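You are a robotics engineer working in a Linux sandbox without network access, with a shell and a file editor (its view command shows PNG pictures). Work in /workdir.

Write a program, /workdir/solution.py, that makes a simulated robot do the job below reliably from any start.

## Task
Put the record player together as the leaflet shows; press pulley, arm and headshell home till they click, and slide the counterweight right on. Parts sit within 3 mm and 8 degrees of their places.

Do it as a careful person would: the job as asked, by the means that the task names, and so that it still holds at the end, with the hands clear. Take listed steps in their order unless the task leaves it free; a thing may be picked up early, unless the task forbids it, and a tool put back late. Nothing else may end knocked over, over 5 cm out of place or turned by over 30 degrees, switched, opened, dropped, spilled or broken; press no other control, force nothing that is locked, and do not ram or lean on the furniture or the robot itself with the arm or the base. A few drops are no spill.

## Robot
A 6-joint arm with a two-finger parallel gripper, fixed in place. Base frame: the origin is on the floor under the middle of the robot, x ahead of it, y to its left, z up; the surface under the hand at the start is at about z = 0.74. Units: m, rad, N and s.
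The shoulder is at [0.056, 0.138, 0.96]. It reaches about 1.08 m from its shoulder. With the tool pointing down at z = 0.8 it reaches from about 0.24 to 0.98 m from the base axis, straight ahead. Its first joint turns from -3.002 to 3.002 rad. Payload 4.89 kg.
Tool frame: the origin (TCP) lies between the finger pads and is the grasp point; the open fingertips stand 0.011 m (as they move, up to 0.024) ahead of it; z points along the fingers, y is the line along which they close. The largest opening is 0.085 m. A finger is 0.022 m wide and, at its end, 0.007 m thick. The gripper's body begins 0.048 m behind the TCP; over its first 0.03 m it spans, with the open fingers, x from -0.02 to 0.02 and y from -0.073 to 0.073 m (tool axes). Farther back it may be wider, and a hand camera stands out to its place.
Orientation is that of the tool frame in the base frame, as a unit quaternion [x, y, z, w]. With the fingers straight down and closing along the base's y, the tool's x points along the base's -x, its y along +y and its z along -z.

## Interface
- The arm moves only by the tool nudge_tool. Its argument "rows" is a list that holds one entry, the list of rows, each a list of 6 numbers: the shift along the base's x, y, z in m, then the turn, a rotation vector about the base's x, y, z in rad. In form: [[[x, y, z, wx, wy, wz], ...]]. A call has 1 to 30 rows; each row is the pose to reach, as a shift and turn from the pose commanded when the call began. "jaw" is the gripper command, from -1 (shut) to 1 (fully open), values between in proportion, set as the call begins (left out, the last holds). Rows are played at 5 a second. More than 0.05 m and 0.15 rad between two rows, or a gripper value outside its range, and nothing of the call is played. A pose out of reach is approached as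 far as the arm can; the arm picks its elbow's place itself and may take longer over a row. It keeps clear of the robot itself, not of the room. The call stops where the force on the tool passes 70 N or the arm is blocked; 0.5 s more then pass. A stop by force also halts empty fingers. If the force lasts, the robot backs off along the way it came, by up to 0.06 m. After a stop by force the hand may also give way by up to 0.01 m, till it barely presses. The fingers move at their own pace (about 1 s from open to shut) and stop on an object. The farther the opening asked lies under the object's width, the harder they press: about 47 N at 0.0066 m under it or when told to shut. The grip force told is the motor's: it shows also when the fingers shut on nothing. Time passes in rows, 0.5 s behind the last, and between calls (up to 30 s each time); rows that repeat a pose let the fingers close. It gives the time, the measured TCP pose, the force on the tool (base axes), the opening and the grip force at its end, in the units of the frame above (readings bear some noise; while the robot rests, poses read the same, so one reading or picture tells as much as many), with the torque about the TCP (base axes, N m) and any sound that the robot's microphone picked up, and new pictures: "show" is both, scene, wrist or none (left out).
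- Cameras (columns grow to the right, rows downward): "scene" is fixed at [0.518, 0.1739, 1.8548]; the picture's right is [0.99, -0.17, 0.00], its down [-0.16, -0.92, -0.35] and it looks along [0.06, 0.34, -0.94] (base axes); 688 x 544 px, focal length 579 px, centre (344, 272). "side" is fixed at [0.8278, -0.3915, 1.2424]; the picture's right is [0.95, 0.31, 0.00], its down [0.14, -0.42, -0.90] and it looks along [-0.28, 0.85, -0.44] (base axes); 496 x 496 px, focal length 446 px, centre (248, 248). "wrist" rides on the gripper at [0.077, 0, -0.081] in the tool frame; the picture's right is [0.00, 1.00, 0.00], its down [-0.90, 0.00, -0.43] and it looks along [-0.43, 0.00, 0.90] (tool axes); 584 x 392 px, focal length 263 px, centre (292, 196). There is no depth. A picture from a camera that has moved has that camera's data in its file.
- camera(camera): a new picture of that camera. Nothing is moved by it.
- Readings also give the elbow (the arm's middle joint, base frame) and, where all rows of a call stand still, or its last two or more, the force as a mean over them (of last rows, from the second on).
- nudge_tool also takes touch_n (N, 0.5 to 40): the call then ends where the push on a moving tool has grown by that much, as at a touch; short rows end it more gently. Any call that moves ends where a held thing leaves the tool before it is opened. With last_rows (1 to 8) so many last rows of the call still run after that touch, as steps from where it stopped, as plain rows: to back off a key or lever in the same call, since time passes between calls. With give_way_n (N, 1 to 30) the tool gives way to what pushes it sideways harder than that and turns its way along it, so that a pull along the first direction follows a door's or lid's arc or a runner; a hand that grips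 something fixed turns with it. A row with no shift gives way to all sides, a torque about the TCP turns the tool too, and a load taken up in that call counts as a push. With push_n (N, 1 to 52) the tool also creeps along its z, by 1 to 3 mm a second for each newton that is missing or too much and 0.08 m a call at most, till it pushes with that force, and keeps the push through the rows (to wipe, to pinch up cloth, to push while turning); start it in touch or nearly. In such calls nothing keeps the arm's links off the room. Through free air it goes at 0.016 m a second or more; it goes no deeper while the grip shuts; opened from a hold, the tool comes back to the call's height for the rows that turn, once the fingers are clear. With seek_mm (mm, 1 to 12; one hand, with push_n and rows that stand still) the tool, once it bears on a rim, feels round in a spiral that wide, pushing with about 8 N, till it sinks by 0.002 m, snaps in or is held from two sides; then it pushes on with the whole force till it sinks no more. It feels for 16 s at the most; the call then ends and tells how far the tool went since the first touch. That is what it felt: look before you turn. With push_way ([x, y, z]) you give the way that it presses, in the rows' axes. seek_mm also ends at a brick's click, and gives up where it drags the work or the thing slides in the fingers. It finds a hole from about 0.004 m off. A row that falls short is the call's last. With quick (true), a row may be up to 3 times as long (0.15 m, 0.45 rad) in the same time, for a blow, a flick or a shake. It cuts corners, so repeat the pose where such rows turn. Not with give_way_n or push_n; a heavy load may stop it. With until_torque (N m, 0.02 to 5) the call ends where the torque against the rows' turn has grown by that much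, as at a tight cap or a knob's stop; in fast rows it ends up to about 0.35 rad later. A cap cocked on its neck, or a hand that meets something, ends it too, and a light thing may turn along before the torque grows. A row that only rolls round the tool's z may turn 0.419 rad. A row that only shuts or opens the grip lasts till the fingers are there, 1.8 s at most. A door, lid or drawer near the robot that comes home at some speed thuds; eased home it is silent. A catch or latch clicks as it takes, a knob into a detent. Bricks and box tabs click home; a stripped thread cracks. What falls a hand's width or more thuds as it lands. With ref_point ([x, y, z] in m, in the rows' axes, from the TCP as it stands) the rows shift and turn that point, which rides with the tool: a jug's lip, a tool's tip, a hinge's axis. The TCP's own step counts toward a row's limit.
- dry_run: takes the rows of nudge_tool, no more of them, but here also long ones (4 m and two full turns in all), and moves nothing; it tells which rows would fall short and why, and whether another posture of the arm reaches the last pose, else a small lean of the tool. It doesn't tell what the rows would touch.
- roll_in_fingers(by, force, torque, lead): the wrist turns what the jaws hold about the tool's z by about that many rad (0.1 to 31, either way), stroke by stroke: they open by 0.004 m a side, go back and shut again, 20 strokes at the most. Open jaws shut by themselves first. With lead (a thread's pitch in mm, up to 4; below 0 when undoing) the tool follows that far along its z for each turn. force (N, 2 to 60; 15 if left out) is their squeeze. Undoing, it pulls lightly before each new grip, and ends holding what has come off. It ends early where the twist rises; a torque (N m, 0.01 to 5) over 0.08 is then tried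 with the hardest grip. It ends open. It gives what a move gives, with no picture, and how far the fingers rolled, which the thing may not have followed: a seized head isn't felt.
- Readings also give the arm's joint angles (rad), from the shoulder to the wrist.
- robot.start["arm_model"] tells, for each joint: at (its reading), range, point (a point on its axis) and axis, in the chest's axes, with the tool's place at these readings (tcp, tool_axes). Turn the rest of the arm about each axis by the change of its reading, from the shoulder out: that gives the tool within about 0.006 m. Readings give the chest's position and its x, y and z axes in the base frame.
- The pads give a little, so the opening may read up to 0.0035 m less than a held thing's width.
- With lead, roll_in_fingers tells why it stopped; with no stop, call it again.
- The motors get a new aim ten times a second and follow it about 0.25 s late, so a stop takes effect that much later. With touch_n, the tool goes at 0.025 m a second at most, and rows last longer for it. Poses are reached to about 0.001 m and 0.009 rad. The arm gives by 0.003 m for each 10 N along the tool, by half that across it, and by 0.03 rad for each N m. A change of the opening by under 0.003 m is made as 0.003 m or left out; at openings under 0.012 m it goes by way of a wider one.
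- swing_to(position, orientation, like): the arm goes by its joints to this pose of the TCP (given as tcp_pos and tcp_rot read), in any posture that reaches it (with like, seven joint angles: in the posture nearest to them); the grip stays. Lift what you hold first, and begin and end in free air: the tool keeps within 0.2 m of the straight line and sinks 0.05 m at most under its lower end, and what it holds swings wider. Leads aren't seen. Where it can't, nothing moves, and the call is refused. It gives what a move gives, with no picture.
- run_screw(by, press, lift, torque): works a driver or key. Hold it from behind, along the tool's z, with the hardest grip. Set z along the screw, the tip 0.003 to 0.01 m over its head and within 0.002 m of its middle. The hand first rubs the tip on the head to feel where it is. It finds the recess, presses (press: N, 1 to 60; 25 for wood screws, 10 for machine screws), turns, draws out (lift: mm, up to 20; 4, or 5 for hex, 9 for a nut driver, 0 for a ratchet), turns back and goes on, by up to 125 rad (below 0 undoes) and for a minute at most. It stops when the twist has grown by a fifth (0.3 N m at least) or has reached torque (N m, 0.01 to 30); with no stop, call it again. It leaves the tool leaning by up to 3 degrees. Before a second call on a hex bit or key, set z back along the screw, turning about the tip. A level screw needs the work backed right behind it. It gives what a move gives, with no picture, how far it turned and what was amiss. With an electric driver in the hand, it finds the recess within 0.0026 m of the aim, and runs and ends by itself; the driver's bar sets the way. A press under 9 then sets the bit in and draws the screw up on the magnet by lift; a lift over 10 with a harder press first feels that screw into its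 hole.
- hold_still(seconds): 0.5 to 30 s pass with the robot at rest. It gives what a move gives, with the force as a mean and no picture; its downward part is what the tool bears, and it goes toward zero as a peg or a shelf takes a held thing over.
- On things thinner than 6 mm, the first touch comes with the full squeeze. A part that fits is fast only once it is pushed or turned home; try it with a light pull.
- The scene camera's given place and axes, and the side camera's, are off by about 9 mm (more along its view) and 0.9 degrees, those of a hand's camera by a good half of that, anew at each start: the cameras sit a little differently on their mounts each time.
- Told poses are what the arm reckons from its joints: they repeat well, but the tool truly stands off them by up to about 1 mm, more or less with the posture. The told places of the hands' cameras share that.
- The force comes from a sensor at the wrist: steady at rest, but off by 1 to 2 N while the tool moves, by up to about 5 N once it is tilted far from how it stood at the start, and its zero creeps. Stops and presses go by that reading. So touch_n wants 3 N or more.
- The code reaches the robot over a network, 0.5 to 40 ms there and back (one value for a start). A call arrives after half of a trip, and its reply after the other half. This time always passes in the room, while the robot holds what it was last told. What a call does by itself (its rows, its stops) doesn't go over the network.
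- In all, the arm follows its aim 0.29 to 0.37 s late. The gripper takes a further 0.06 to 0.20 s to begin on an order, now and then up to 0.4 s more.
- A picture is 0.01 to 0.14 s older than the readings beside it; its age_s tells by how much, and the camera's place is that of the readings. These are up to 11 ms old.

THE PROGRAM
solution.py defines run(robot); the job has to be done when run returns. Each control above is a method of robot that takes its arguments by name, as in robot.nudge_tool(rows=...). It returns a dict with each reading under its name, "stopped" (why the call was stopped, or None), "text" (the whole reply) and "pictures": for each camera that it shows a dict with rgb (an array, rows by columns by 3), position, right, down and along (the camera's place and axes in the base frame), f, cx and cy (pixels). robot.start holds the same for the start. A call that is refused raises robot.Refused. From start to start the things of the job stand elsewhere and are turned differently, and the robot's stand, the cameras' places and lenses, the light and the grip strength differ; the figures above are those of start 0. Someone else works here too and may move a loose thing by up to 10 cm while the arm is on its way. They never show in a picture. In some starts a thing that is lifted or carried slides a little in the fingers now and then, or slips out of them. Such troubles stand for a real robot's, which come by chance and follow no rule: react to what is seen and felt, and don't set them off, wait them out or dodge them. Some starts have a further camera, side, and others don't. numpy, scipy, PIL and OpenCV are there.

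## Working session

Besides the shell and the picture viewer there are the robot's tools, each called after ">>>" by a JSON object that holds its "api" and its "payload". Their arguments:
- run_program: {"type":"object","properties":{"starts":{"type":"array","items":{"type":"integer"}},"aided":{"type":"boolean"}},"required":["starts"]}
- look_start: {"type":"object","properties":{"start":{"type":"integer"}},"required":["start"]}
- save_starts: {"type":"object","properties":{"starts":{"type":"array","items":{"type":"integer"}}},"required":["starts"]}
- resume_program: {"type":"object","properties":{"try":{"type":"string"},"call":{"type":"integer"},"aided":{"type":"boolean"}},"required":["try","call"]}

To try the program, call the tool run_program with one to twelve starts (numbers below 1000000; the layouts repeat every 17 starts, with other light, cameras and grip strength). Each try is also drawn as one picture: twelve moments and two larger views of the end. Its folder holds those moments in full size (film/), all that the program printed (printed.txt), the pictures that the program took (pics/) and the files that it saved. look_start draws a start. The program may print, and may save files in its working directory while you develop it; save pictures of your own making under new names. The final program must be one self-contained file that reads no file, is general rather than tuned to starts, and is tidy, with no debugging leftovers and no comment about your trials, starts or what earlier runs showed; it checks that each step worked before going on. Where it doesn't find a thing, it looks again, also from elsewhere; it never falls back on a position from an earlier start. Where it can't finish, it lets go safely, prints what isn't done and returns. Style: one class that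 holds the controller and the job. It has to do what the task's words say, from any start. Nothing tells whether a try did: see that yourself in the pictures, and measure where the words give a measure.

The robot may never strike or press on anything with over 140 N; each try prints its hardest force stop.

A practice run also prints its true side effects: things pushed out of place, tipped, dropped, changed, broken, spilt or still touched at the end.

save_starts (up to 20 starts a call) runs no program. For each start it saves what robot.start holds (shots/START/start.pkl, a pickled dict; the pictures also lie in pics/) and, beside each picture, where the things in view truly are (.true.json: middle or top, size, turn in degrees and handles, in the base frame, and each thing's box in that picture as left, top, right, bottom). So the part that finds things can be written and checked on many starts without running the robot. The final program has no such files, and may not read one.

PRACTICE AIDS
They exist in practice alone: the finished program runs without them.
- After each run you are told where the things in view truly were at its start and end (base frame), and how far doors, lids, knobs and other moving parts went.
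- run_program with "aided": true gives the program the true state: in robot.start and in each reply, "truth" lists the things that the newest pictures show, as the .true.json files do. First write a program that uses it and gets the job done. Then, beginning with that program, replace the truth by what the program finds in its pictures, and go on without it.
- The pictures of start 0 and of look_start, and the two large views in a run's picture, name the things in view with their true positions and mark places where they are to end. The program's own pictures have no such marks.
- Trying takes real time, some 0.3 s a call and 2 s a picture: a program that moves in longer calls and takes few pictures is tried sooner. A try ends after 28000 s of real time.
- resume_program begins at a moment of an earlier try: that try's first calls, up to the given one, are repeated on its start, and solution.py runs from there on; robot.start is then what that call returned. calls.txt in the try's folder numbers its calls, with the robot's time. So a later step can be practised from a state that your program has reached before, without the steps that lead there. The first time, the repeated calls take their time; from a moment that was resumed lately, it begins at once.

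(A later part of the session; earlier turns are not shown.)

```bash
cd /workdir; cat src/30_search.py
```

```text
    # ------------------------------------------------------------------ recognising

    @staticmethod
    def tints(image):
        """Each pixel's log of red over green, of green over blue, and of green."""
        red, green, blue = cv2.split(np.log(image + 4))
        return np.dstack([red - green, green - blue, green])

    def balance(self, views):
        """Takes the commonest greyish tint in the pictures as the table's."""
        tints = np.vstack([self.tints(view.image)[view.free & (view.image[..., 1] > 35)] for view in views])
        counts, reds, greens = np.histogram2d(tints[:, 0], tints[:, 1], 120, [(-0.25, 0.3), (-0.25, 0.35)])
        row, column = np.unravel_index(blurred(counts, 2).argmax(), counts.shape)
        self.grey = np.float32([reds[row:row + 2].mean(), greens[column:column + 2].mean(), 0])

    @staticmethod
    def grain(image):
        """Each pixel's edge direction as a doubled angle, with a length that nears 1 at a clear edge."""
        logs = np.atleast_3d(np.log(image + 20))
        across, down = (np.atleast_3d(cv2.Scharr(logs, cv2.CV_32F, *order)) / 32 for order in ((1, 0), (0, 1)))
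        doubled = np.dstack([(across ** 2 - down ** 2).sum(-1), 2 * (across * down).sum(-1)])
        return doubled / (norm(doubled, axis=-1, keepdims=True) + 0.035 ** 2)

    def interpret(self, view):
        """Adds to a view its edges and, for each pixel, how likely each material is."""
        if hasattr(view, "paints"):
            return
        table = np.float32(list(PAINTS.values()))
        offsets = (self.tints(view.image) - self.grey)[:, :, None] - table[:, :3]
        misfit = np.square(offsets[..., 0] / table[:, 3]) + np.square(offsets[..., 1] / table[:, 4])
        plain = (misfit[..., :3] < 1.5) & view.free[..., None]
        exposure = np.median(offsets[..., :3, 2][plain] if plain.sum() > 500 else offsets[..., 0, 2])
        misfit += np.square((offsets[..., 2] - exposure) / table[:, 5])
        odds = (1 + misfit / 9) ** -6 / table[:, 3:].prod(1)
        odds /= odds.sum(-1, keepdims=True) + 0.5
        odds[..., PAINT["metal"]] += odds[..., PAINT["cream"]] + odds[..., PAINT["table"]]
        grain = self.grain(view.image)
        busy = np.minimum(1, 2.5 * blurred(norm(grain, axis=-1) ** 2 * view.free, 6))
        view.paints = np.dstack([odds, busy]) * view.free[..., None]
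        view.edges = np.dstack([grain, np.ones_like(busy)]) * view.free[..., None]

    @staticmethod
    def grid(pitch, height):
        """Rows and columns of points that cover the workspace at this height."""
        xs, ys = (np.arange(*span, pitch, dtype=np.float32) for span in WORKSPACE)
        return np.stack(np.meshgrid(xs, ys, [height]), -1)[:, :, 0]

    def overhead(self, views, height, pitch):
        """Materials and edges of all views, laid onto a level plane and averaged."""
        grid = self.grid(pitch, height)
        total, count = (np.zeros((*grid.shape[:2], layers), np.float32) for layers in (len(PAINT) + 2, 1))
        for view in views:
            self.interpret(view)
            eye = self.camera_pose(view)[:3, 3]
            columns = np.flatnonzero(abs(grid[0, :, 0] - eye[0]) < 0.55)
            rows = np.flatnonzero(abs(grid[:, 0, 1] - eye[1]) < 0.55)
            patch = slice(rows[0], rows[-1] + 1), slice(columns[0], columns[-1] + 1)
            points = grid[patch]
            pixels = self.project(view, points)
            paints, image, free = (sampled(blurred(layer, pitch / (5 * MM)), pixels)
                                   for layer in (view.paints, view.image, np.float32(view.free)))
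            nearness = np.exp(-np.square((points - eye)[..., :2] / 0.3).sum(-1))
            weight = (cv2.erode(free, np.ones((3, 3))) > 0.99) * nearness
            total[patch] += np.dstack([paints, self.grain(image)]) * np.float32(weight[..., None])
            count[patch] += weight[..., None]
        return total / (count + 0.005)

    def map_table(self, views):
        """Notes, on a 1 cm grid, how far the table top reaches and how much bare room there is round each place."""
        bare = cv2.medianBlur(np.uint8(self.overhead(views, self.table, 0.01)[..., PAINT["table"]] > 0.25), 3)
        self.bare = 0.01 * cv2.distanceTransform(bare, cv2.DIST_L2, 3)
        _, labels, sizes, _ = cv2.connectedComponentsWithStats(np.uint8(self.bare > 0.015))
        wide = (sizes[labels, cv2.CC_STAT_AREA] > 150) & (labels > 0)
        self.table_top = np.ones(bare.shape)
        if wide.sum() > 1500:
            hull = cv2.fillConvexPoly(0 * bare, cv2.convexHull(cv2.findNonZero(np.uint8(wide))), 1)
            self.table_top = 0.75 * cv2.dilate(hull, np.ones((9, 9))) + 0.25 * cv2.erode(hull, np.ones((5, 5)))
        self.table_top[abs(norm(self.grid(0.01, self.shoulder[2]) - self.shoulder, axis=-1) - 0.72) > 0.38] = 0

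    def from_above(self, name, pose, pitch):
        """Weights for the overhead maps that favour this part, in this pose, on a plain background."""
        half = int(self.models[name].size / 2 / pitch) + 6
        grid = np.mgrid[-half:half + 1, -half:half + 1][::-1].reshape(2, -1).T * pitch
        eye = self.middle(name, pose) + 100 * Z
        which = self.cast(name, apply(inv(pose), eye), np.c_[grid, np.full(len(grid), -100)] @ pose[:3, :3])[1]
        which = which.reshape(2 * half + 1, -1)
        inside = np.uint8(which >= 0)
        around = cv2.dilate(inside, np.ones((9, 9))) - cv2.dilate(inside, np.ones((3, 3)))
        weights = np.eye(len(PAINT))[self.models[name].paints[which]] * inside[..., None]
        weights[..., PAINT["metal"]] *= 0.3
        weights /= weights.sum()
        ground = -0.5 * weights.sum((0, 1))
        ground[PAINT["metal"]] = 0
        ground[:1 if self.models[name].size > LARGE else 3] += 0.5
        rims = self.grain(blurred(np.float32(which + 1) * 100, 0.6))
        return np.float32(np.dstack([weights + ground * around[..., None] / around.sum(),
                                     rims / norm(rims, axis=-1).sum()]))

    def orientations(self, name, leans, step):
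        """The part at each lean, turned about the vertical in steps that move its ends by about step."""
        span = 90 if name in SPOKED else 360
        for lean in leans:
            count = 1 if name in ROUND and lean % 180 == 0 else int(span * DEG * self.models[name].size / 2 / step)
            for yaw in np.arange(count) * span / count:
                yield turn(yaw * DEG * Z) @ turn(lean * DEG * Y) @ shift(-self.models[name].middle)

    def rested(self, name, pose):
        """The pose raised or lowered until the part lies on the table or on one of the large things."""
        points = self.skin(name, pose)
        ground = np.full(len(points), self.table)
        for other in ("tray", "stand", "plinth", "platter", "mat"):
            if other in self.poses and self.models[other].size > self.models[name].size + 0.03:
                slab, local = SOLIDS[other][0], apply(inv(self.poses[other]), points)[:, :2]
                over = np.hypot(*local.T) < slab.radius if slab.radius else (abs(local) < slab.high[:2]).all(1)
                top = self.poses[other][2, 3] + slab.high[2] + (2 * MM if other == "plinth" else 0)
                ground[over] = np.maximum(ground[over], top)
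        return shift((ground - points[:, 2]).max() * Z) @ pose

    def proposals(self, name, views, rise=0):
        """The places at which the part, seen from above in its usual posture, fits best, with their scores."""
        model = self.models[name]
        pitch = np.clip(model.size / 55, 2.5 * MM, 8 * MM)
        poses = list(self.orientations(name, POSTURES.get(name, (0,))[:1], 3.5 * pitch))
        levels = self.skin(name, poses[0])[:, 2]
        rise = rise or (STAND if name in SPOKED else 0 if model.size > LARGE else 0.007)
        height = self.table + rise + min(np.percentile(levels - levels.min(), 65), 0.06)
        maps = cv2.split(self.overhead(views, height, pitch))
        places = self.grid(pitch, height)
        best, choice = np.zeros(maps[0].shape), np.zeros(maps[0].shape, int)
        for index, pose in enumerate(poses):
            layers = zip(maps, cv2.split(self.from_above(name, pose, pitch)))
            score = sum(cv2.filter2D(layer, -1, weights) for layer, weights in layers if abs(weights).sum() > 0.03)
            if name == "leaflet":
                score *= self.faces_robot(pose, places)
            choice[score > best], best = index, np.maximum(score, best)
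        if name != "leaflet":
            best *= cv2.resize(self.table_top, best.shape[::-1], interpolation=cv2.INTER_NEAREST)
        found = []
        while len(found) < 7 and best.max() > 0:
            row, column = np.unravel_index(best.argmax(), best.shape)
            if name == "arm" or not self.taken(places[row, column], name):
                pose = shift(places[row, column]) @ poses[choice[row, column]]
                found.append((self.rested(name, pose), best[row, column]))
            cv2.circle(best, (int(column), int(row)), int(max(0.02, model.size / 4) / pitch), -1, -1)
        return found

    def relief(self, points, skip):
        """The height and the material of the known things' tops over these points of the table."""
        heights, paints = points[..., 2].copy(), np.full(points.shape[:-1], PAINT["table"])
        for name, pose in self.poses.items():
            eye = self.middle(name, pose) + 100 * Z
            near = (norm((points - eye)[..., :2], axis=-1) < self.models[name].size / 2) & (name != skip)
            depth, which = self.cast(name, apply(inv(pose), eye), (points[near] - eye) @ pose[:3, :3])
            tops = eye[2] - depth * (eye[2] - self.table)
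            paints[near] = np.where(tops > heights[near], self.models[name].paints[which], paints[near])
            heights[near] = np.maximum(heights[near], tops)
        return heights, paints

    def strays(self, name, views):
        """Scored places at which the views show the part's colours and not the ground's, whatever its posture."""
        points = self.grid(3 * MM, self.table)
        heights, ground = self.relief(points, name)
        points[..., 2] = heights + 6 * MM
        own = list(set(self.models[name].paints) - {PAINT["metal"]})
        bare, coloured, shown = np.zeros((3, *ground.shape))
        for view in views:
            self.interpret(view)
            pixels = self.project(view, points).reshape(-1, 2)
            seen = self.usable(view, pixels).reshape(ground.shape) & (norm(points - view.told[:3, 3], axis=-1) < 0.62)
            column, row = np.rint(pixels[seen.ravel()]).astype(int).T
            bare[seen] += np.minimum(1, 4 * view.paints[row, column, ground[seen]])
            coloured[seen] += np.minimum(1, 3 * view.paints[row, column][:, own].sum(1))
            shown += seen
        odd = np.maximum(0, 1 - 1.3 * bare / (shown + 0.01)) * (0.6 * shown + 0.4 * coloured) / (shown + 0.5)
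        odd *= np.isin(ground, [PAINT[colour] for colour in ("table", "wood", "walnut", "cork")])
        odd *= cv2.morphologyEx(heights, cv2.MORPH_GRADIENT, np.ones((3, 3))) < 4 * MM
        radius = np.clip(self.models[name].size / 4, 6 * MM, 20 * MM) / (3 * MM)
        scores, found = blurred(odd, 0.7 * radius) - blurred(odd, 2 * radius), []
        scores *= cv2.resize(self.table_top, scores.shape[::-1])
        while len(found) < 6 and scores.max() > 0.03:
            row, column = np.unravel_index(scores.argmax(), scores.shape)
            pose = shift(points[row, column] - self.models[name].middle)
            found.append((self.rested(name, pose), 0.7 + 1.5 * scores.max()))
            cv2.circle(scores, (int(column), int(row)), int(2.5 * radius), -1, -1)
        return found

    def faces_robot(self, pose, places):
        """Whether the leaflet, turned as in the pose, stands at these places so as to be read by the robot."""
        return unit((places - self.shoulder)[..., :2]) @ pose[:2, 1] > np.cos(30 * DEG)

    def taken(self, place, name):
        """Whether the place lies in, or right under, something that is known and that nothing lies on."""
        for other, pose in self.poses.items():
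            if other not in (name, "stand"):
                which = self.cast(other, apply(inv(pose), place + Z), [-Z @ pose[:3, :3]])[1][0]
                if which >= (other in ("plinth", "tray") + SPOKED and self.models[name].size < LARGE):
                    return True
        return False

    def likeness(self, name, pose, views, shifts=np.zeros((1, 3))):
        """How well edges and colours agree with the part at the pose, for each of some small shifts."""
        model = self.models[name]
        middle = apply(pose, model.middle)
        skin = model.middle + 0.92 * (model.skin - model.middle)[np.linspace(0, len(model.skin) - 1, 90).astype(int)]
        stride = int(np.ceil(len(model.edges) / 200))
        edge_sum = edge_count = paint_sum = paint_count = shown = 1e-6
        for view in views:
            self.interpret(view)
            slides = (self.project(view, middle + shifts) - self.project(view, middle))[:, None]
            _, pixels, normals = self.outline(name, pose, view, stride)
            eye = apply(inv(pose), self.camera_pose(view)[:3, 3])
            depth, which = self.cast(name, eye, skin - eye)
            met = apply(pose, eye + np.minimum(depth, 1)[:, None] * (skin - eye))
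            which[~self.in_sight(name, pose, apply(pose, eye), met)] = -1
            if not len(pixels) or (which < 0).all():
                continue
            edges, (across, down) = sampled(view.edges, pixels + slides), normals.T
            edge_sum += edges[..., 0] @ (across ** 2 - down ** 2) + edges[..., 1] @ (2 * across * down)
            edge_count += edges[..., 2].sum(1) + edges[..., 2].mean(1) * len(model.edges) / stride / 2
            spots = self.project(view, apply(pose, skin[which >= 0])) + slides
            column, row = np.moveaxis(np.rint(spots).astype(int), -1, 0)
            row, column = row.clip(0, view.free.shape[0] - 1), column.clip(0, view.free.shape[1] - 1)
            paints = model.paints[which[which >= 0]]
            weights = np.where(paints == PAINT["metal"], 0.3, 1.0)
            paint_sum += view.paints[row, column, paints] @ weights
            paint_count += view.free[row, column] @ weights
            shown += edges[..., 2].mean(1)
        return (1.2 * edge_sum / edge_count + 0.4 * paint_sum / paint_count) * np.minimum(1, shown / 1.2)

    def likeliest(self, name, poses, views):
        """The one of the poses that agrees best with the views, and its likeness."""
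        return max(((pose, self.likeness(name, pose, views)[0]) for pose in poses), key=lambda pair: pair[1])

    def slid(self, name, pose, views, shifts):
        """The highest likeness of the part among these shifts of the pose, and the pose so shifted."""
        scores = self.likeness(name, pose, views, shifts)
        return scores.max(), shift(shifts[scores.argmax()]) @ pose

    def match(self, name, guesses, views, reach):
        """The best fit of the part near any of the guessed poses, and its likeness."""
        step = max(reach / 10, 1.5 * MM)
        shifts = np.mgrid[-reach:reach + 1e-6:step, -reach:reach + 1e-6:step, 0:1].reshape(3, -1).T
        guesses = leading((self.slid(name, guess, views, shifts) for guess in guesses), 5)
        rise, lean = (0.005, 0.15) if name in SEATS else (1e-4, 1e-4) if self.calibrated else (0.005, 0.005)
        doubt = [0.005, 0.005, rise, lean, lean, 0.15]
        fits = [self.refine(name, guess, views, doubt, (4, 3, 2, 1.5, 1.5)) for guess in guesses]
        return self.likeliest(name, fits, views)

    def wiggle(self, name, pose, likeness, views):
        """Seeks a better fit of a part that may lean in any way, by tilting it to and fro."""
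        model = self.models[name]
        centre, rise = shift(model.middle), model.size / 15
        shifts = np.mgrid[-8:9:2, -8:9:2, 0:1].reshape(3, -1).T * MM
        axes = [bearing(yaw * DEG) for yaw in range(0, 360, 45)] + ([Z, -Z] if name not in SPOKED else [])
        for _ in range(3):
            guesses = [twisted(pose @ centre, np.r_[height * Z, tilt * axis]) @ inv(centre)
                       for axis, tilt, height in itertools.product(axes, (12 * DEG, 30 * DEG), (-rise / 2, 0, rise))]
            guesses = [pose] + leading((self.slid(name, guess, views, shifts) for guess in guesses), 8)
            reaches = np.geomspace(np.clip(50 * model.size, 3, 10), 1.5, 7)
            fits = [self.refine(name, guess, views, [0.005, 0.005, 0.01, 0.3, 0.3, 0.3], reaches) for guess in guesses]
            best = self.likeliest(name, fits, views)
            if best[1] < likeness + 0.02:
                break
            pose, likeness = best
        return pose, likeness

    def rolled(self, pose, views):
        """The arm's best fit among all rolls about its tube, which change its outline but little, and its likeness."""
        fits, doubt = [pose], [0.002, 0.002, 0.002, 0.03, 0.15, 0.03]
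        for first in range(-30, 330, 60):
            guesses = [pose @ turn(roll * DEG * Y) for roll in range(first, first + 60, 10)]
            guess = self.likeliest("arm", guesses, views)[0]
            fits.append(self.refine("arm", guess, views, doubt, (3, 2.5, 2, 1.5, 1.5)))
        return self.likeliest("arm", fits, views)

    def guesses(self, name, place):
        """Every way in which the part could lie with its middle over the place."""
        step = np.clip(self.models[name].size / 25, 5 * MM, 12 * MM)
        poses = self.orientations(name, POSTURES.get(name, (0,)), step)
        poses = [self.rested(name, shift(place) @ pose) for pose in poses]
        if name == "leaflet":
            poses = [pose for pose in poses if self.faces_robot(pose, place)] or poses
        if name in SPOKED:
            poses += [shift((self.table + STAND - pose[2, 3]) * Z) @ pose for pose in poses]
        return poses + [pose for pose in self.homes(name) if norm((self.middle(name, pose) - place)[:2]) < 0.04]

    def lumps(self, points, views, colour, radius, most):
        """Those of the points at which the views agree best on a lump of this colour and radius."""
        total, count = np.zeros(len(points)), np.zeros(len(points))
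        for view in views:
            size = radius * view.focal / norm(points.mean(0) - view.told[:3, 3])
            core, around = (blurred(view.paints[..., PAINT[colour]], share * size) for share in (0.55, 1.6))
            pixels = self.project(view, points)
            shown = self.usable(view, pixels)
            column, row = np.rint(pixels[shown]).astype(int).T
            total[shown] += np.sqrt(np.maximum(0, core - 0.5 * around))[row, column]
            count += shown
        scores, spots = total / np.maximum(count + 0.5, 2.5), []
        for _ in range(most):
            spots.append(points[scores.argmax()])
            scores[norm(points - spots[-1], axis=1) < radius] = 0
        return spots

    def airspace(self, name, place, reach):
        """Points above the table round the place that lie in no other thing."""
        points = np.mgrid[-reach:reach:3 * MM, -reach:reach:3 * MM, 6 * MM:0.15:3 * MM].reshape(3, -1).T
        points += [*place[:2], self.table]
        return points[self.room(points, (name,), 0.005) > 3 * MM]

    def tumbled(self, name, place, views):
        """Ways in which the part could be caught, at any lean, where its colour shows near the place."""
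        colour = max(SOLIDS[name], key=lambda solid: np.prod(solid.high - solid.low)).colour
        body = np.vstack([self.surface(solid, 3 * MM) for solid in SOLIDS[name] if solid.colour == colour])
        spot = self.lumps(self.airspace(name, place, 0.03), views, colour, 1.2 * norm(body.std(0)), 1)[0]
        turns = Rotation.random(300 if name in ROUND else 900, random_state=self.chance).as_rotvec()
        poses = [shift(spot) @ turn(rotvec) @ shift(-body.mean(0)) for rotvec in turns]
        return [pose for pose in poses if abs(self.room(self.skin(name, pose)[::3], (name,)).min()) < 8 * MM]

    def cork_fits(self, place, views):
        """Poses of the mat, at any slope, bred to cover just its colour, so that the platter cannot mislead them."""
        grid = np.mgrid[-110:111:10, -110:111:10, 2:3].reshape(3, -1).T * MM
        grid = grid[norm(grid, axis=1) < 0.112]
        signs, spread = -np.sign(self.distance("mat", np.eye(4), grid)), np.array([0.05, 0.05, 0.03, 0.3, 0.3, 0.6])
        corks = [blurred(np.minimum(1, 3 * view.paints[..., PAINT["cork"]]) - 0.5 * view.free, 2) for view in views]
        twists = np.zeros((100, 6))
        for share in np.geomspace(1, 0.02, 20):
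            twists = np.repeat(twists, 15, 0) + share * spread * self.chance.normal(size=(1500, 6))
            points = grid @ Rotation.from_rotvec(twists[:, 3:]).inv().as_matrix() + (place + twists[:, :3])[:, None]
            scores = sum(sampled(cork, self.project(view, points)) @ signs for cork, view in zip(corks, views))
            twists = twists[np.argsort(-scores)[:100]]
        return [twisted(shift(place), twist) for twist in twists[:20]]

    def spanning(self, place, views):
        """Ways in which the arm could lie, at any slope, with housing and socket on black lumps near the place."""
        points = self.airspace("arm", place, 0.14)
        socket, span, poses = -122.7 * MM * Y, np.array([0, 122.7, -3.7]) * MM, []
        for housing in self.lumps(points, views, "black", 13 * MM, 6):
            shell = points[abs(norm(points - housing, axis=1) - span[1]) < 9 * MM]
            for end in self.lumps(shell, views, "black", 7 * MM, 4):
                pose = aligned(shift(end), unit(span), housing - end)
                poses += [pose @ turn(roll * DEG * unit(span)) @ shift(-socket) for roll in range(0, 360, 30)]
        return poses

    def homes(self, name):
        """The part's pose in its holder on the tray and, once it has been brought there, in its seat."""
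        poses = [self.poses["tray"] @ HOLDERS[name]] if name in HOLDERS and "tray" in self.poses else []
        return poses + ([self.seat_pose(name)] if name in self.brought else [])

    def best_views(self, name, pose, views, most=3):
        """The views that show most of the part, and largest."""
        points = self.skin(name, pose)[::7]
        worth = [self.usable(view, self.project(view, points)).mean() ** 2 / norm(view.told[:3, 3] - points.mean(0))
                 for view in views]
        return [views[index] for index in np.argsort(worth)[::-1][:most] if worth[index] > 0]

    def bore_down(self, pose, views):
        """How clearly the pulley's bore shows at its foot and its groove near the top; below 0 for the reverse."""
        def shades(view, radius, angles, height):
            points = np.c_[radius * np.cos(angles), radius * np.sin(angles), np.full(len(angles), height)] * MM
            return sampled(view.image[..., 1], self.project(view, apply(pose, points))[None])[0] + 4

        around, evidence = np.arange(12) * 30 * DEG, 0.0
        for view, (end, groove, side) in itertools.product(views, ((0, 3.1, -1), (14, 11, 1))):
            eye = unit(apply(inv(pose), self.camera_pose(view)[:3, 3]) - end * MM * Z)
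            if not self.usable(view, self.project(view, self.skin("pulley", pose))).all():
                continue
            if side * eye[2] > 0.35:
                darkness = np.percentile(shades(view, 1.3, around, end), 25) / np.median(shades(view, 4.7, around, end))
                evidence += eye[2] * (min(1, darkness) - 0.72)
            if abs(eye[2]) < 0.7:
                facing = heading(eye) + np.linspace(-0.6, 0.6, 5)
                band = [np.log(shades(view, 7, facing, groove + step)).mean() for step in (-1.5, 0, 1.5)]
                evidence += 2 * side * np.dot(band, [0.5, -1, 0.5])
        return evidence

    def settled(self, name, pose, likeness, views):
        """The fit made level and laid on its support, if the pictures allow that."""
        model = self.models[name]
        centred, up = pose @ shift(model.middle), pose[2, :3]
        own = np.eye(3)[abs(up).argmax()] * np.sign(up[abs(up).argmax()])
        if name in ROUND and abs(up[2]) < 0.7:
            own = unit(up * [1, 1, 0])
        if angle_between(up, own) > 3 * DEG + 4 * MM / model.size or (name == "arm" and not own[2]):
            return pose, likeness
        level = aligned(centred, own, Z) @ shift(-model.middle)
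        lying = self.rested(name, level)
        rests = abs(lying[2, 3] - level[2, 3]) < 2 * MM
        doubt = [0.002, 0.002, 5e-5 if rests else 0.002, 1e-4, 1e-4, 0.1]
        level = self.refine(name, lying if rests else level, views, doubt, (2, 1.5, 1.5))
        level_likeness = self.likeness(name, level, views)[0]
        return (level, level_likeness) if level_likeness > likeness - 0.05 else (pose, likeness)
```

```bash
cd /workdir; for f in dev/t13.py dev/t15.py dev/t16.py dev/t12.py dev/ed.py dev/tail.py dev/chk.py dev/br.sh build.py; do echo "#### $f"; cat $f; done
```

```text
#### dev/t13.py
from t12 import *
for f in ('425','494','529','567'):
    n,P,W=load('026_start312/d_%s_hand'%f); D=ld(glob.glob('/workdir/runs/026_start312/d_%s_hand*'%f)[0]); g=D['grip']; T=W[0].tool
    S=v.seat_pose('hub'); end=min((a@g for a in v.alikes('hub',S)),key=lambda e:np.linalg.norm(twist_between(e,T)[3:]))
    end=aligned(T@inv(g),Z,S[:3,2]); end[:3,3]=S[:3,3]; end=end@g
    for up in (0,.0175,.027):
        t=shift(up*Z)@end; H=v.hand_points(.042); R=v.room(apply(t,H),('hub',))
        print(f,'p',t[:3,3]*1e3,'joints',v.joints(t[None])[0],'room %.1f'%(R.min()*1e3),'at',H[R.argmin()]*1e3,'links %.1f'%(v.clearance(t[None],H,('hub',))[0]*1e3),'z',t[:3,2])
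#### dev/t15.py
from dv import *
v.done=[]; v.calibrated=True; v.brought=set()
c=shift(0,0,21.15*MM); flip=c@turn(np.pi*Y)@inv(c)
def rodness(P,W):
    out=[]
    for side in (1,-1):
        tot=[]
        for w in W:
            eye=apply(inv(P),v.camera_pose(w)[:3,3]); across=unit(np.cross(eye,Z))
            pts=np.array([[ (21.15+side*d)*MM*Z+a*MM*across for a in np.arange(-6,6.1,1.)] for d in (23,25,27,29)])
            px=v.project(w,apply(P,pts)); s=np.log(sampled(w.image[...,1],px)+4).mean(0)
            tot.append(np.ptp(s-np.linspace(s[0],s[-1],len(s))))
        out.append(tot)
    return np.array(out)
for f in sorted(glob.glob('/workdir/runs/0[12]*/d_*insp_hub.pk')):
    D=ld(f); n,P=D['items'][0]; W=D['views']
    if P[2,2]>.97: continue
    l=v.likeness(n,P,W)[0]
    if l<.55: continue
    Q,m=v.match(n,[P@flip],W,.0015)
    print(f[14:34],'up %.2f'%P[2,2],'l %.2f flip %.2f'%(l,m),'rod',rodness(P,W).mean(1))
#### dev/t16.py
from dv import *
v.done=[]; v.calibrated=True; v.brought=set()
R={}
for f in sorted(glob.glob('/workdir/runs/0[12]*/d_*pick_*.pk')):
    if f[14:17]<'017': continue
    D=ld(f); n,P=D['items'][0]; W=D['views']
    if len(W)!=2: continue
    st=sorted(g for g in glob.glob(os.path.dirname(f)+'/state_*') if g.split('state_')[1][:3]<=f.split('/d_')[1][:3])
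    v.done=pickle.load(open(st[-1],'rb'))['done'] if st else []
    try: l=[v.likeness(n,P,x)[0]/SURE[n] for x in (W,W[:1],W[1:])]
    except Exception as e: continue
    if l[0]>.6: R.setdefault(n,[]).append((round(l[2]/l[0],2),round(l[2],2),f[14:34]))
for n,r in R.items(): print(n,len(r),sorted(r)[:3])
#### dev/t12.py
from t9 import *
import t9
def plan(n,*a):
    t0=time.time(); p,i=v.next_move(n,*a)
    if not p: print(n,'none','%.0fs'%(time.time()-t0)); return
    print(n,'up',v.poses[n][2,:3].round(2),'->',p.leave[2,:3].round(2),'grip',(inv(p.grip)[:3,3]*1e3).round(),'b%.0f'%(p.bite*1e3),'cost %.1f slants %d %d w%.0f o%.0f r%.0f seat %d %.0fs'%(p.cost,*[np.arccos(np.clip(-(x@p.grip)[2,2],-1,1))/DEG for x in(p.take,p.leave)],p.width*1e3,p.opening*1e3,p.release*1e3,i,time.time()-t0)); return p
def load(f):
    f=glob.glob('/workdir/runs/'+f+'*')[0]
    st=sorted(g for g in glob.glob(os.path.dirname(f)+'/state_*') if g.split('state_')[1][:3]<=f.split('/d_')[1][:3])[-1]; vars(v).update(pickle.load(open(st,'rb'))); v.shunned=[]; v.jostled=False; v.chance=np.random.default_rng(0)
    D=ld(f); n,P=D['items'][0]; v.poses[n]=P; [v.interpret(w) for w in D['views']]; return n,P,D['views']
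if __name__=='__main__':
    n,P,W=load('020_start88/d_469_insp'); v.poses[n]=v.match(n,v.tumbled(n,apply(P,v.models[n].middle),W),W,.006)[0]; plan(n)
    for f in ('020_start91/d_368_insp','020_start93/d_536_insp','020_start93/d_546_insp','020_start93/d_589_insp','020_start93/d_615_insp'):
        n,P,W=load(f)
        sunk=-v.room(apply(P,v.models[n].skin),(n,)).min(); print(sunk); plan(n,min(max(sunk,0),.004)+.0015)
#### dev/ed.py
import re
def sub(f,a,b,cnt=1):
    s=open('/workdir/src/'+f.replace('.py','')+'.py').read(); assert a in s,(f,a); open('/workdir/src/'+f.replace('.py','')+'.py','w').write(s.replace(a,b) if cnt==0 else s.replace(a,b,cnt))
def fn(f,name,new):
    """replace a whole method"""
    s=open('/workdir/src/'+f.replace('.py','')+'.py').read(); m=re.search(r'(    @staticmethod\n)?    def '+name+r'\(.*?(?=\n\n    (def |@|# --)|\Z)',s,re.S); assert m,name
    open('/workdir/src/'+f.replace('.py','')+'.py','w').write(s[:m.start()]+new.strip('\n')+s[m.end():]+('' if m.end()<len(s) else '\n'))
#### dev/tail.py


# ---- dev instrumentation
import pickle, time, os, sys, json
np.set_printoptions(precision=1, suppress=True, linewidth=170)
TN={'plinth':'walnut plinth','tray':'parts board','pulley':'motor pulley','idler':'idler wheel','hub':'spindle hub','platter':'spoked platter','mat':'cork mat','weight':'spindle weight','arm':'pickup arm','counterweight':'counterweight','headshell':'headshell','leaflet':'record player leaflet'}
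class Wrap:
    def __init__(s,r): s.r=r; s.n=0; s.start=r.start; s.Refused=r.Refused; s.truth={}; s.log=open('log.txt','w'); s.t=0; s.T={}; s.N={}
    def __getattr__(s,k):
        f=getattr(s.r,k)
        def g(**a):
            s.n+=1; t0=time.time(); d=f(**a); s.T[k]=s.T.get(k,0)+time.time()-t0; s.N[k]=s.N.get(k,0)+1; s.t=d.get('time') or s.t
            for x in d.get('truth') or []: s.truth[x['name']]=x
            if k!='camera':
                extra=[l for l in d['text'].split('\n') if not re.fullmatch('stops so far: [^|]*',l) and not l.startswith(('time','tcp_','force:','moment','grip_w','finger_f','joint','elbow','chest','truth','mean '))]
                o={q:w for q,w in a.items() if q not in('rows','push_way')}
                extra=[e.replace('the force on the tool changed by as much as was asked; the commanded pose now lies on the row\'s line, as far along as the tool got','touch') for e in extra]
                if 'jaw' in o or 'touch_n' in o and len(extra)<2 and all(e.endswith('touch') for e in extra): o={}; extra=[e for e in extra if not e.endswith('touch')]
                if o or extra: s.log.write('  #%d t%.0f %s n%d p%s F%s w%.1f %s\n'%(s.n,s.t,o,len(a.get('rows',[[]])[0]),np.array(d['tcp_pos'])*1e3,np.array(d['force']),d['grip_width']*1e3,' | '.join(extra)[:330])); s.log.flush()
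            return d
        return g
def tw(a,b): return twist_between(a,b)*[1e3,1e3,1e3,57.3,57.3,57.3]
KEEP=('mount','calibrated','grey','table','table_top','bare','poses','done','held','grip','clicked','presses','brought','dropped','doubted','tries','put_downs','jostled')
class Dev(Assembler):
    def L(s,*a): s.robot.log.write('#%d t%.0f '%(s.robot.n,s.robot.t)+' '.join(str(x) for x in a)+'\n'); s.robot.log.flush()
    def save(s,tag,views,items):
        pickle.dump(dict(views=[{k:(np.uint8(w) if k=='image' else w) for k,w in vars(v).items() if k not in('paints','edges')} for v in views],items=items,mount=s.mount,grey=s.grey,poses=dict(s.poses),table=s.table,truth=dict(s.robot.truth),grip=s.grip),open('d_%03d_%s.pk'%(s.robot.n,tag),'wb'))
    def terr(s,n,P):
        t=s.robot.truth.get(TN[n])
        return '' if t is None else 'truth d%s tilt %s'%((apply(P,s.models[n].middle)-t['centre'])*1e3,t['tilt'])
    def herr(s,tool,g):
        t=s.robot.truth.get(TN[s.held])
        if t is None: return ''
        f=lambda g:(apply(tool@inv(g),s.models[s.held].middle)-t['centre'])@tool[:3,:3]*1e3
        return 'tool-frame err was%s now%s tilt %s est %.0f'%(f(g),f(s.grip),t['tilt'],np.arccos(np.clip((tool@inv(s.grip))[2,2],-1,1))/DEG)
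    def look_from(s,tools):
        s.views=super().look_from(tools); return s.views
    def survey(s,lap):
        r=super().survey(lap); s.L('survey',lap); s.save('survey',r,[]); return r
    def spot(s,n,views,least):
        r=super().spot(n,views,least)
        if not r: s.L('spot none',n)
        return r
    def take_stock(s):
        if RESUME:
            vars(s).update(pickle.load(open(RESUME,'rb')))
            if not isinstance(s.presses,dict): s.presses=dict.fromkeys(SEATS,0)
            return
        super().take_stock(); s.L('stock',tw(np.eye(4),s.mount),round(s.table,4),s.doubted)
    def inspect(s,n,place):
        P,l,W=super().inspect(n,place); s.L('inspect',n,'%.2f'%l,apply(P,s.models[n].middle)*1e3,'up',P[2,:3].round(2).tolist(),s.terr(n,P),*(['misfit',np.array(s.misfit(n,P))*[1e3,1e3,57.3]] if n in SEATS and SEATS[n].on in s.poses and s.misfit(n,P)[1]<.02 else [])); s.save('insp_'+n,W,[(n,P)]); return P,l,W
    def next_move(s,n,*a):
        t0=time.time(); p,i=super().next_move(n,*a)
        if not p: s.L('NOPLAN',n,'%.0fs'%(time.time()-t0)); return p,i
        s.seat=i; s.L('plan',n,'grip',(inv(p.grip)[:3,3]*1e3).round(),'b%.0f'%(p.bite*1e3),'cost %.1f slants %d %d w%.0f o%.0f r%.0f seat %d %.0fs'%(p.cost,*[np.arccos(np.clip(-(x@p.grip)[2,2],-1,1))/DEG for x in(p.take,p.leave)],p.width*1e3,p.opening*1e3,p.release*1e3,i,time.time()-t0)); return p,i
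    def pick(s,n,p):
        if s.drops is None: s.drops=dict(DROPS); s.rng=np.random.default_rng(int(abs(s.robot.start['tcp_pos'][0]*1e4))+os.getpid())
        s.fuse=None
        try:
            super().pick(n,p)
            if s.drops.get(n,0)>0 and s.seat: s.fuse=s.rng.uniform(.02,.12) if s.rng.random()<.5 else s.rng.uniform(.07,.5)
        finally: s.L('pick',n,'l %.2f'%s.likeness(n,s.poses[n],s.views)[0],'w %.1f'%(s.shut*1e3)); s.save('pick_'+n,s.views,[(n,s.poses[n])])
    def see_in_hand(s,views):
        g=s.grip; l=super().see_in_hand(views); s.L('inhand','%.2f'%l,tw(inv(g),inv(s.grip)),s.herr(views[-1].tool,g)); s.save('hand_'+s.held,views[-1:],[(s.held,views[-1].tool@inv(s.grip))]); return l
    def see_base(s,m,poses,views):
        n=SEATS[m].on; P=s.poses[n]; r=super().see_base(m,poses,views); s.L('base',n,'%.2f'%s.agreement(n,s.poses[n],views),tw(P,s.poses[n]),'' if s.held else 'then misfit %s'%(np.array(s.misfit(m,s.poses[m]))*[1e3,1e3,57.3]))
        if s.held or not r: s.save('base_'+n,views,[(n,s.poses[n])])
        return r
    def set_jaws(s,w,rows=1):
        peek=rows==2 and s.next_part() in PEEK
        if peek: s.save('before',[s.picture()],[(s.next_part(),s.poses[s.next_part()])]); s.L('preclose',s.tool[:3,3]*1e3,s.force,s.terr(s.next_part(),s.poses[s.next_part()]))
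        super().set_jaws(w,rows)
        if peek: s.save('after',[s.picture()],[(s.next_part(),s.poses[s.next_part()])]); s.L('postclose',s.tool[:3,3]*1e3,s.force,s.terr(s.next_part(),s.poses[s.next_part()]))
        if rows==2: s.shut=s.width
    shut=0
    def drag(s,n):
        s.L('DRAG',n); super().drag(n); s.L('dragged')
    drops=None; fuse=None
    def nudge(s,rows,**o):
        rows=np.asarray(rows,float)
        if s.held and s.fuse is not None and not o:
            at=s.tool[:3,3]+rows[:,:3]; d=np.cumsum(np.linalg.norm(np.diff(np.vstack([s.tool[:3,3],at]),axis=0),axis=1))
            if d[-1]>s.fuse:
                k=int((d>s.fuse).argmax()); s.fuse=None; T=s.tool; goals=[twisted(T,r) for r in rows]
                if k: super().nudge(rows[:k])
                s.L('TESTDROP',s.held,s.tool[:3,3]*1e3); n=s.held; s.held=None; s.drops[n]-=1
                super().nudge([twist_between(s.tool,g) for g in goals[k:k+2]],jaw=float(min(1,2*(s.width+.012)/OPEN-1)))
                super().nudge(np.zeros((4,6))); s.held=n; return super().nudge(np.zeros((2,6)),jaw=-1)
            s.fuse-=d[-1]
        return super().nudge(rows,**o)
    def clear_doubts(s):
        s.doubted-=set(SKIP)
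        if s.doubted: s.L('DOUBT',s.doubted)
        super().clear_doubts()
    def creep(s,*a,**k):
        r=super().creep(*a,**k); s.L('creep short %.1f'%(r*1e3),s.force); return r
    def next_part(s):
        return next((n for n in SEATS if n not in s.done and n not in SKIP),None)
    def rock(s,w,t):
        s.L('ROCK',t/DEG); super().rock(w,t)
    def advance(s,n):
        pickle.dump({k:getattr(s,k) for k in KEEP},open('state_%03d_%s.pk'%(s.robot.n,n),'wb'))
        try: return super().advance(n)
        except Setback as e: s.L('SETBACK',e); raise
def run(robot):
    t0=time.time(); d=Dev(Wrap(robot))
    try: d.assemble()
    finally: d.L('END',d.done,'real %.0f'%(time.time()-t0),{k:(d.robot.N[k],round(x)) for k,x in d.robot.T.items()})
#### dev/chk.py
"""stdin lines: start  then x y z yaw for plinth platter mat hub idler weight cw pulley arm headshell (mm, deg)"""
import sys,numpy as np
N='platter mat hub idler weight cw pulley arm headshell'.split()
G=dict(platter=(-40,0,819),mat=(-40,0,825.5),hub=(-40,0,813.5),idler=(-69.6,29.6,805.7),weight=(-40,0,844),cw=(108,88.2,844),pulley=(-89,49,805),arm=(108,17.85,834.3),headshell=(114.5,-92.5,841))
for l in sys.stdin:
    w=l.replace(';',' ').split()
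    if not w: continue
    a=np.array(w[1:],float).reshape(-1,4); p=a[0]; c,s=np.cos(np.radians(p[3])),np.sin(np.radians(p[3])); o=[]
    for n,q in zip(N,a[1:]):
        d=q[:2]-p[:2]; e=np.array([c*d[0]+s*d[1],-s*d[0]+c*d[1],q[2]])-G[n]
        m={'platter':90,'mat':90,'arm':360,'headshell':360,'cw':180}.get(n)
        o.append('%s %.1f%s'%(n,np.linalg.norm(e),'/%d°'%((q[3]-p[3]+m/2)%m-m/2) if m else ''))
    print(w[0],' '.join(o))
#### dev/br.sh
#!/bin/bash
# brief log: only the unusual lines
for d in /workdir/runs/$1*; do echo "== $d"; python3 - $d <<'P'
import sys,re
L=open(sys.argv[1]+'/log.txt').read().split('\n')
for l in L:
    keep=any(k in l for k in('SETBACK','END','seek','stopped','Traceback','NOPLAN','DRAG','TESTDROP','DOUBT','ROCK','pop')) or 'survey' in l and not l.startswith('#25 ')
    m=re.search(r'inspect (\w+) (\S+)',l)
    if m and float(m[2])<.6: keep=True
    m=re.search(r'plan \w+ cost (\S+)',l)
    if m and float(m[1])>1.2: keep=True
    m=re.search(r'inhand (\S+) \[(.*?)\]',l)
    if m and (float(m[1])<.45 or max(abs(float(x)) for x in m[2].split())>1.6): keep=True
    m=re.search(r'base \w+ (\S+) \[(.*?)\]',l)
    if m and (float(m[1])<.45 or max(abs(float(x)) for x in m[2].split())>1.2): keep=True
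    m=re.search(r'misfit \[(.*?)\]',l)
    if m and any(abs(float(x))>t for x,t in zip(m[1].split(),(1.3,1.3,2.5))): keep=True
    if keep: print(re.sub(r' +',' ',l)[:260])
print('snaps',sum('snap' in l for l in L))
P
done
#### build.py
import glob,sys,os
s=open('/workdir/src/00_head.py').read().rstrip()+"\n\n\nclass Assembler:\n"+"\n\n".join(open(f).read().rstrip() for f in sorted(glob.glob('/workdir/src/[1-8]*.py')))+"\n"
if len(sys.argv)>1:
    s+=open('/workdir/dev/tail.py').read()+"\nRESUME=%r\nDROPS=%s\nSKIP=%r\nPEEK=%r\n"%(sys.argv[2] if len(sys.argv)>2 else None,os.environ.get('DROPS','{}'),os.environ.get('SKIP','').split(),os.environ.get('PEEK','').split())
else: s+='\n\ndef run(robot):\n    Assembler(robot).assemble()\n'
open('/workdir/solution.py','w').write(s); compile(s,'solution.py','exec')
```

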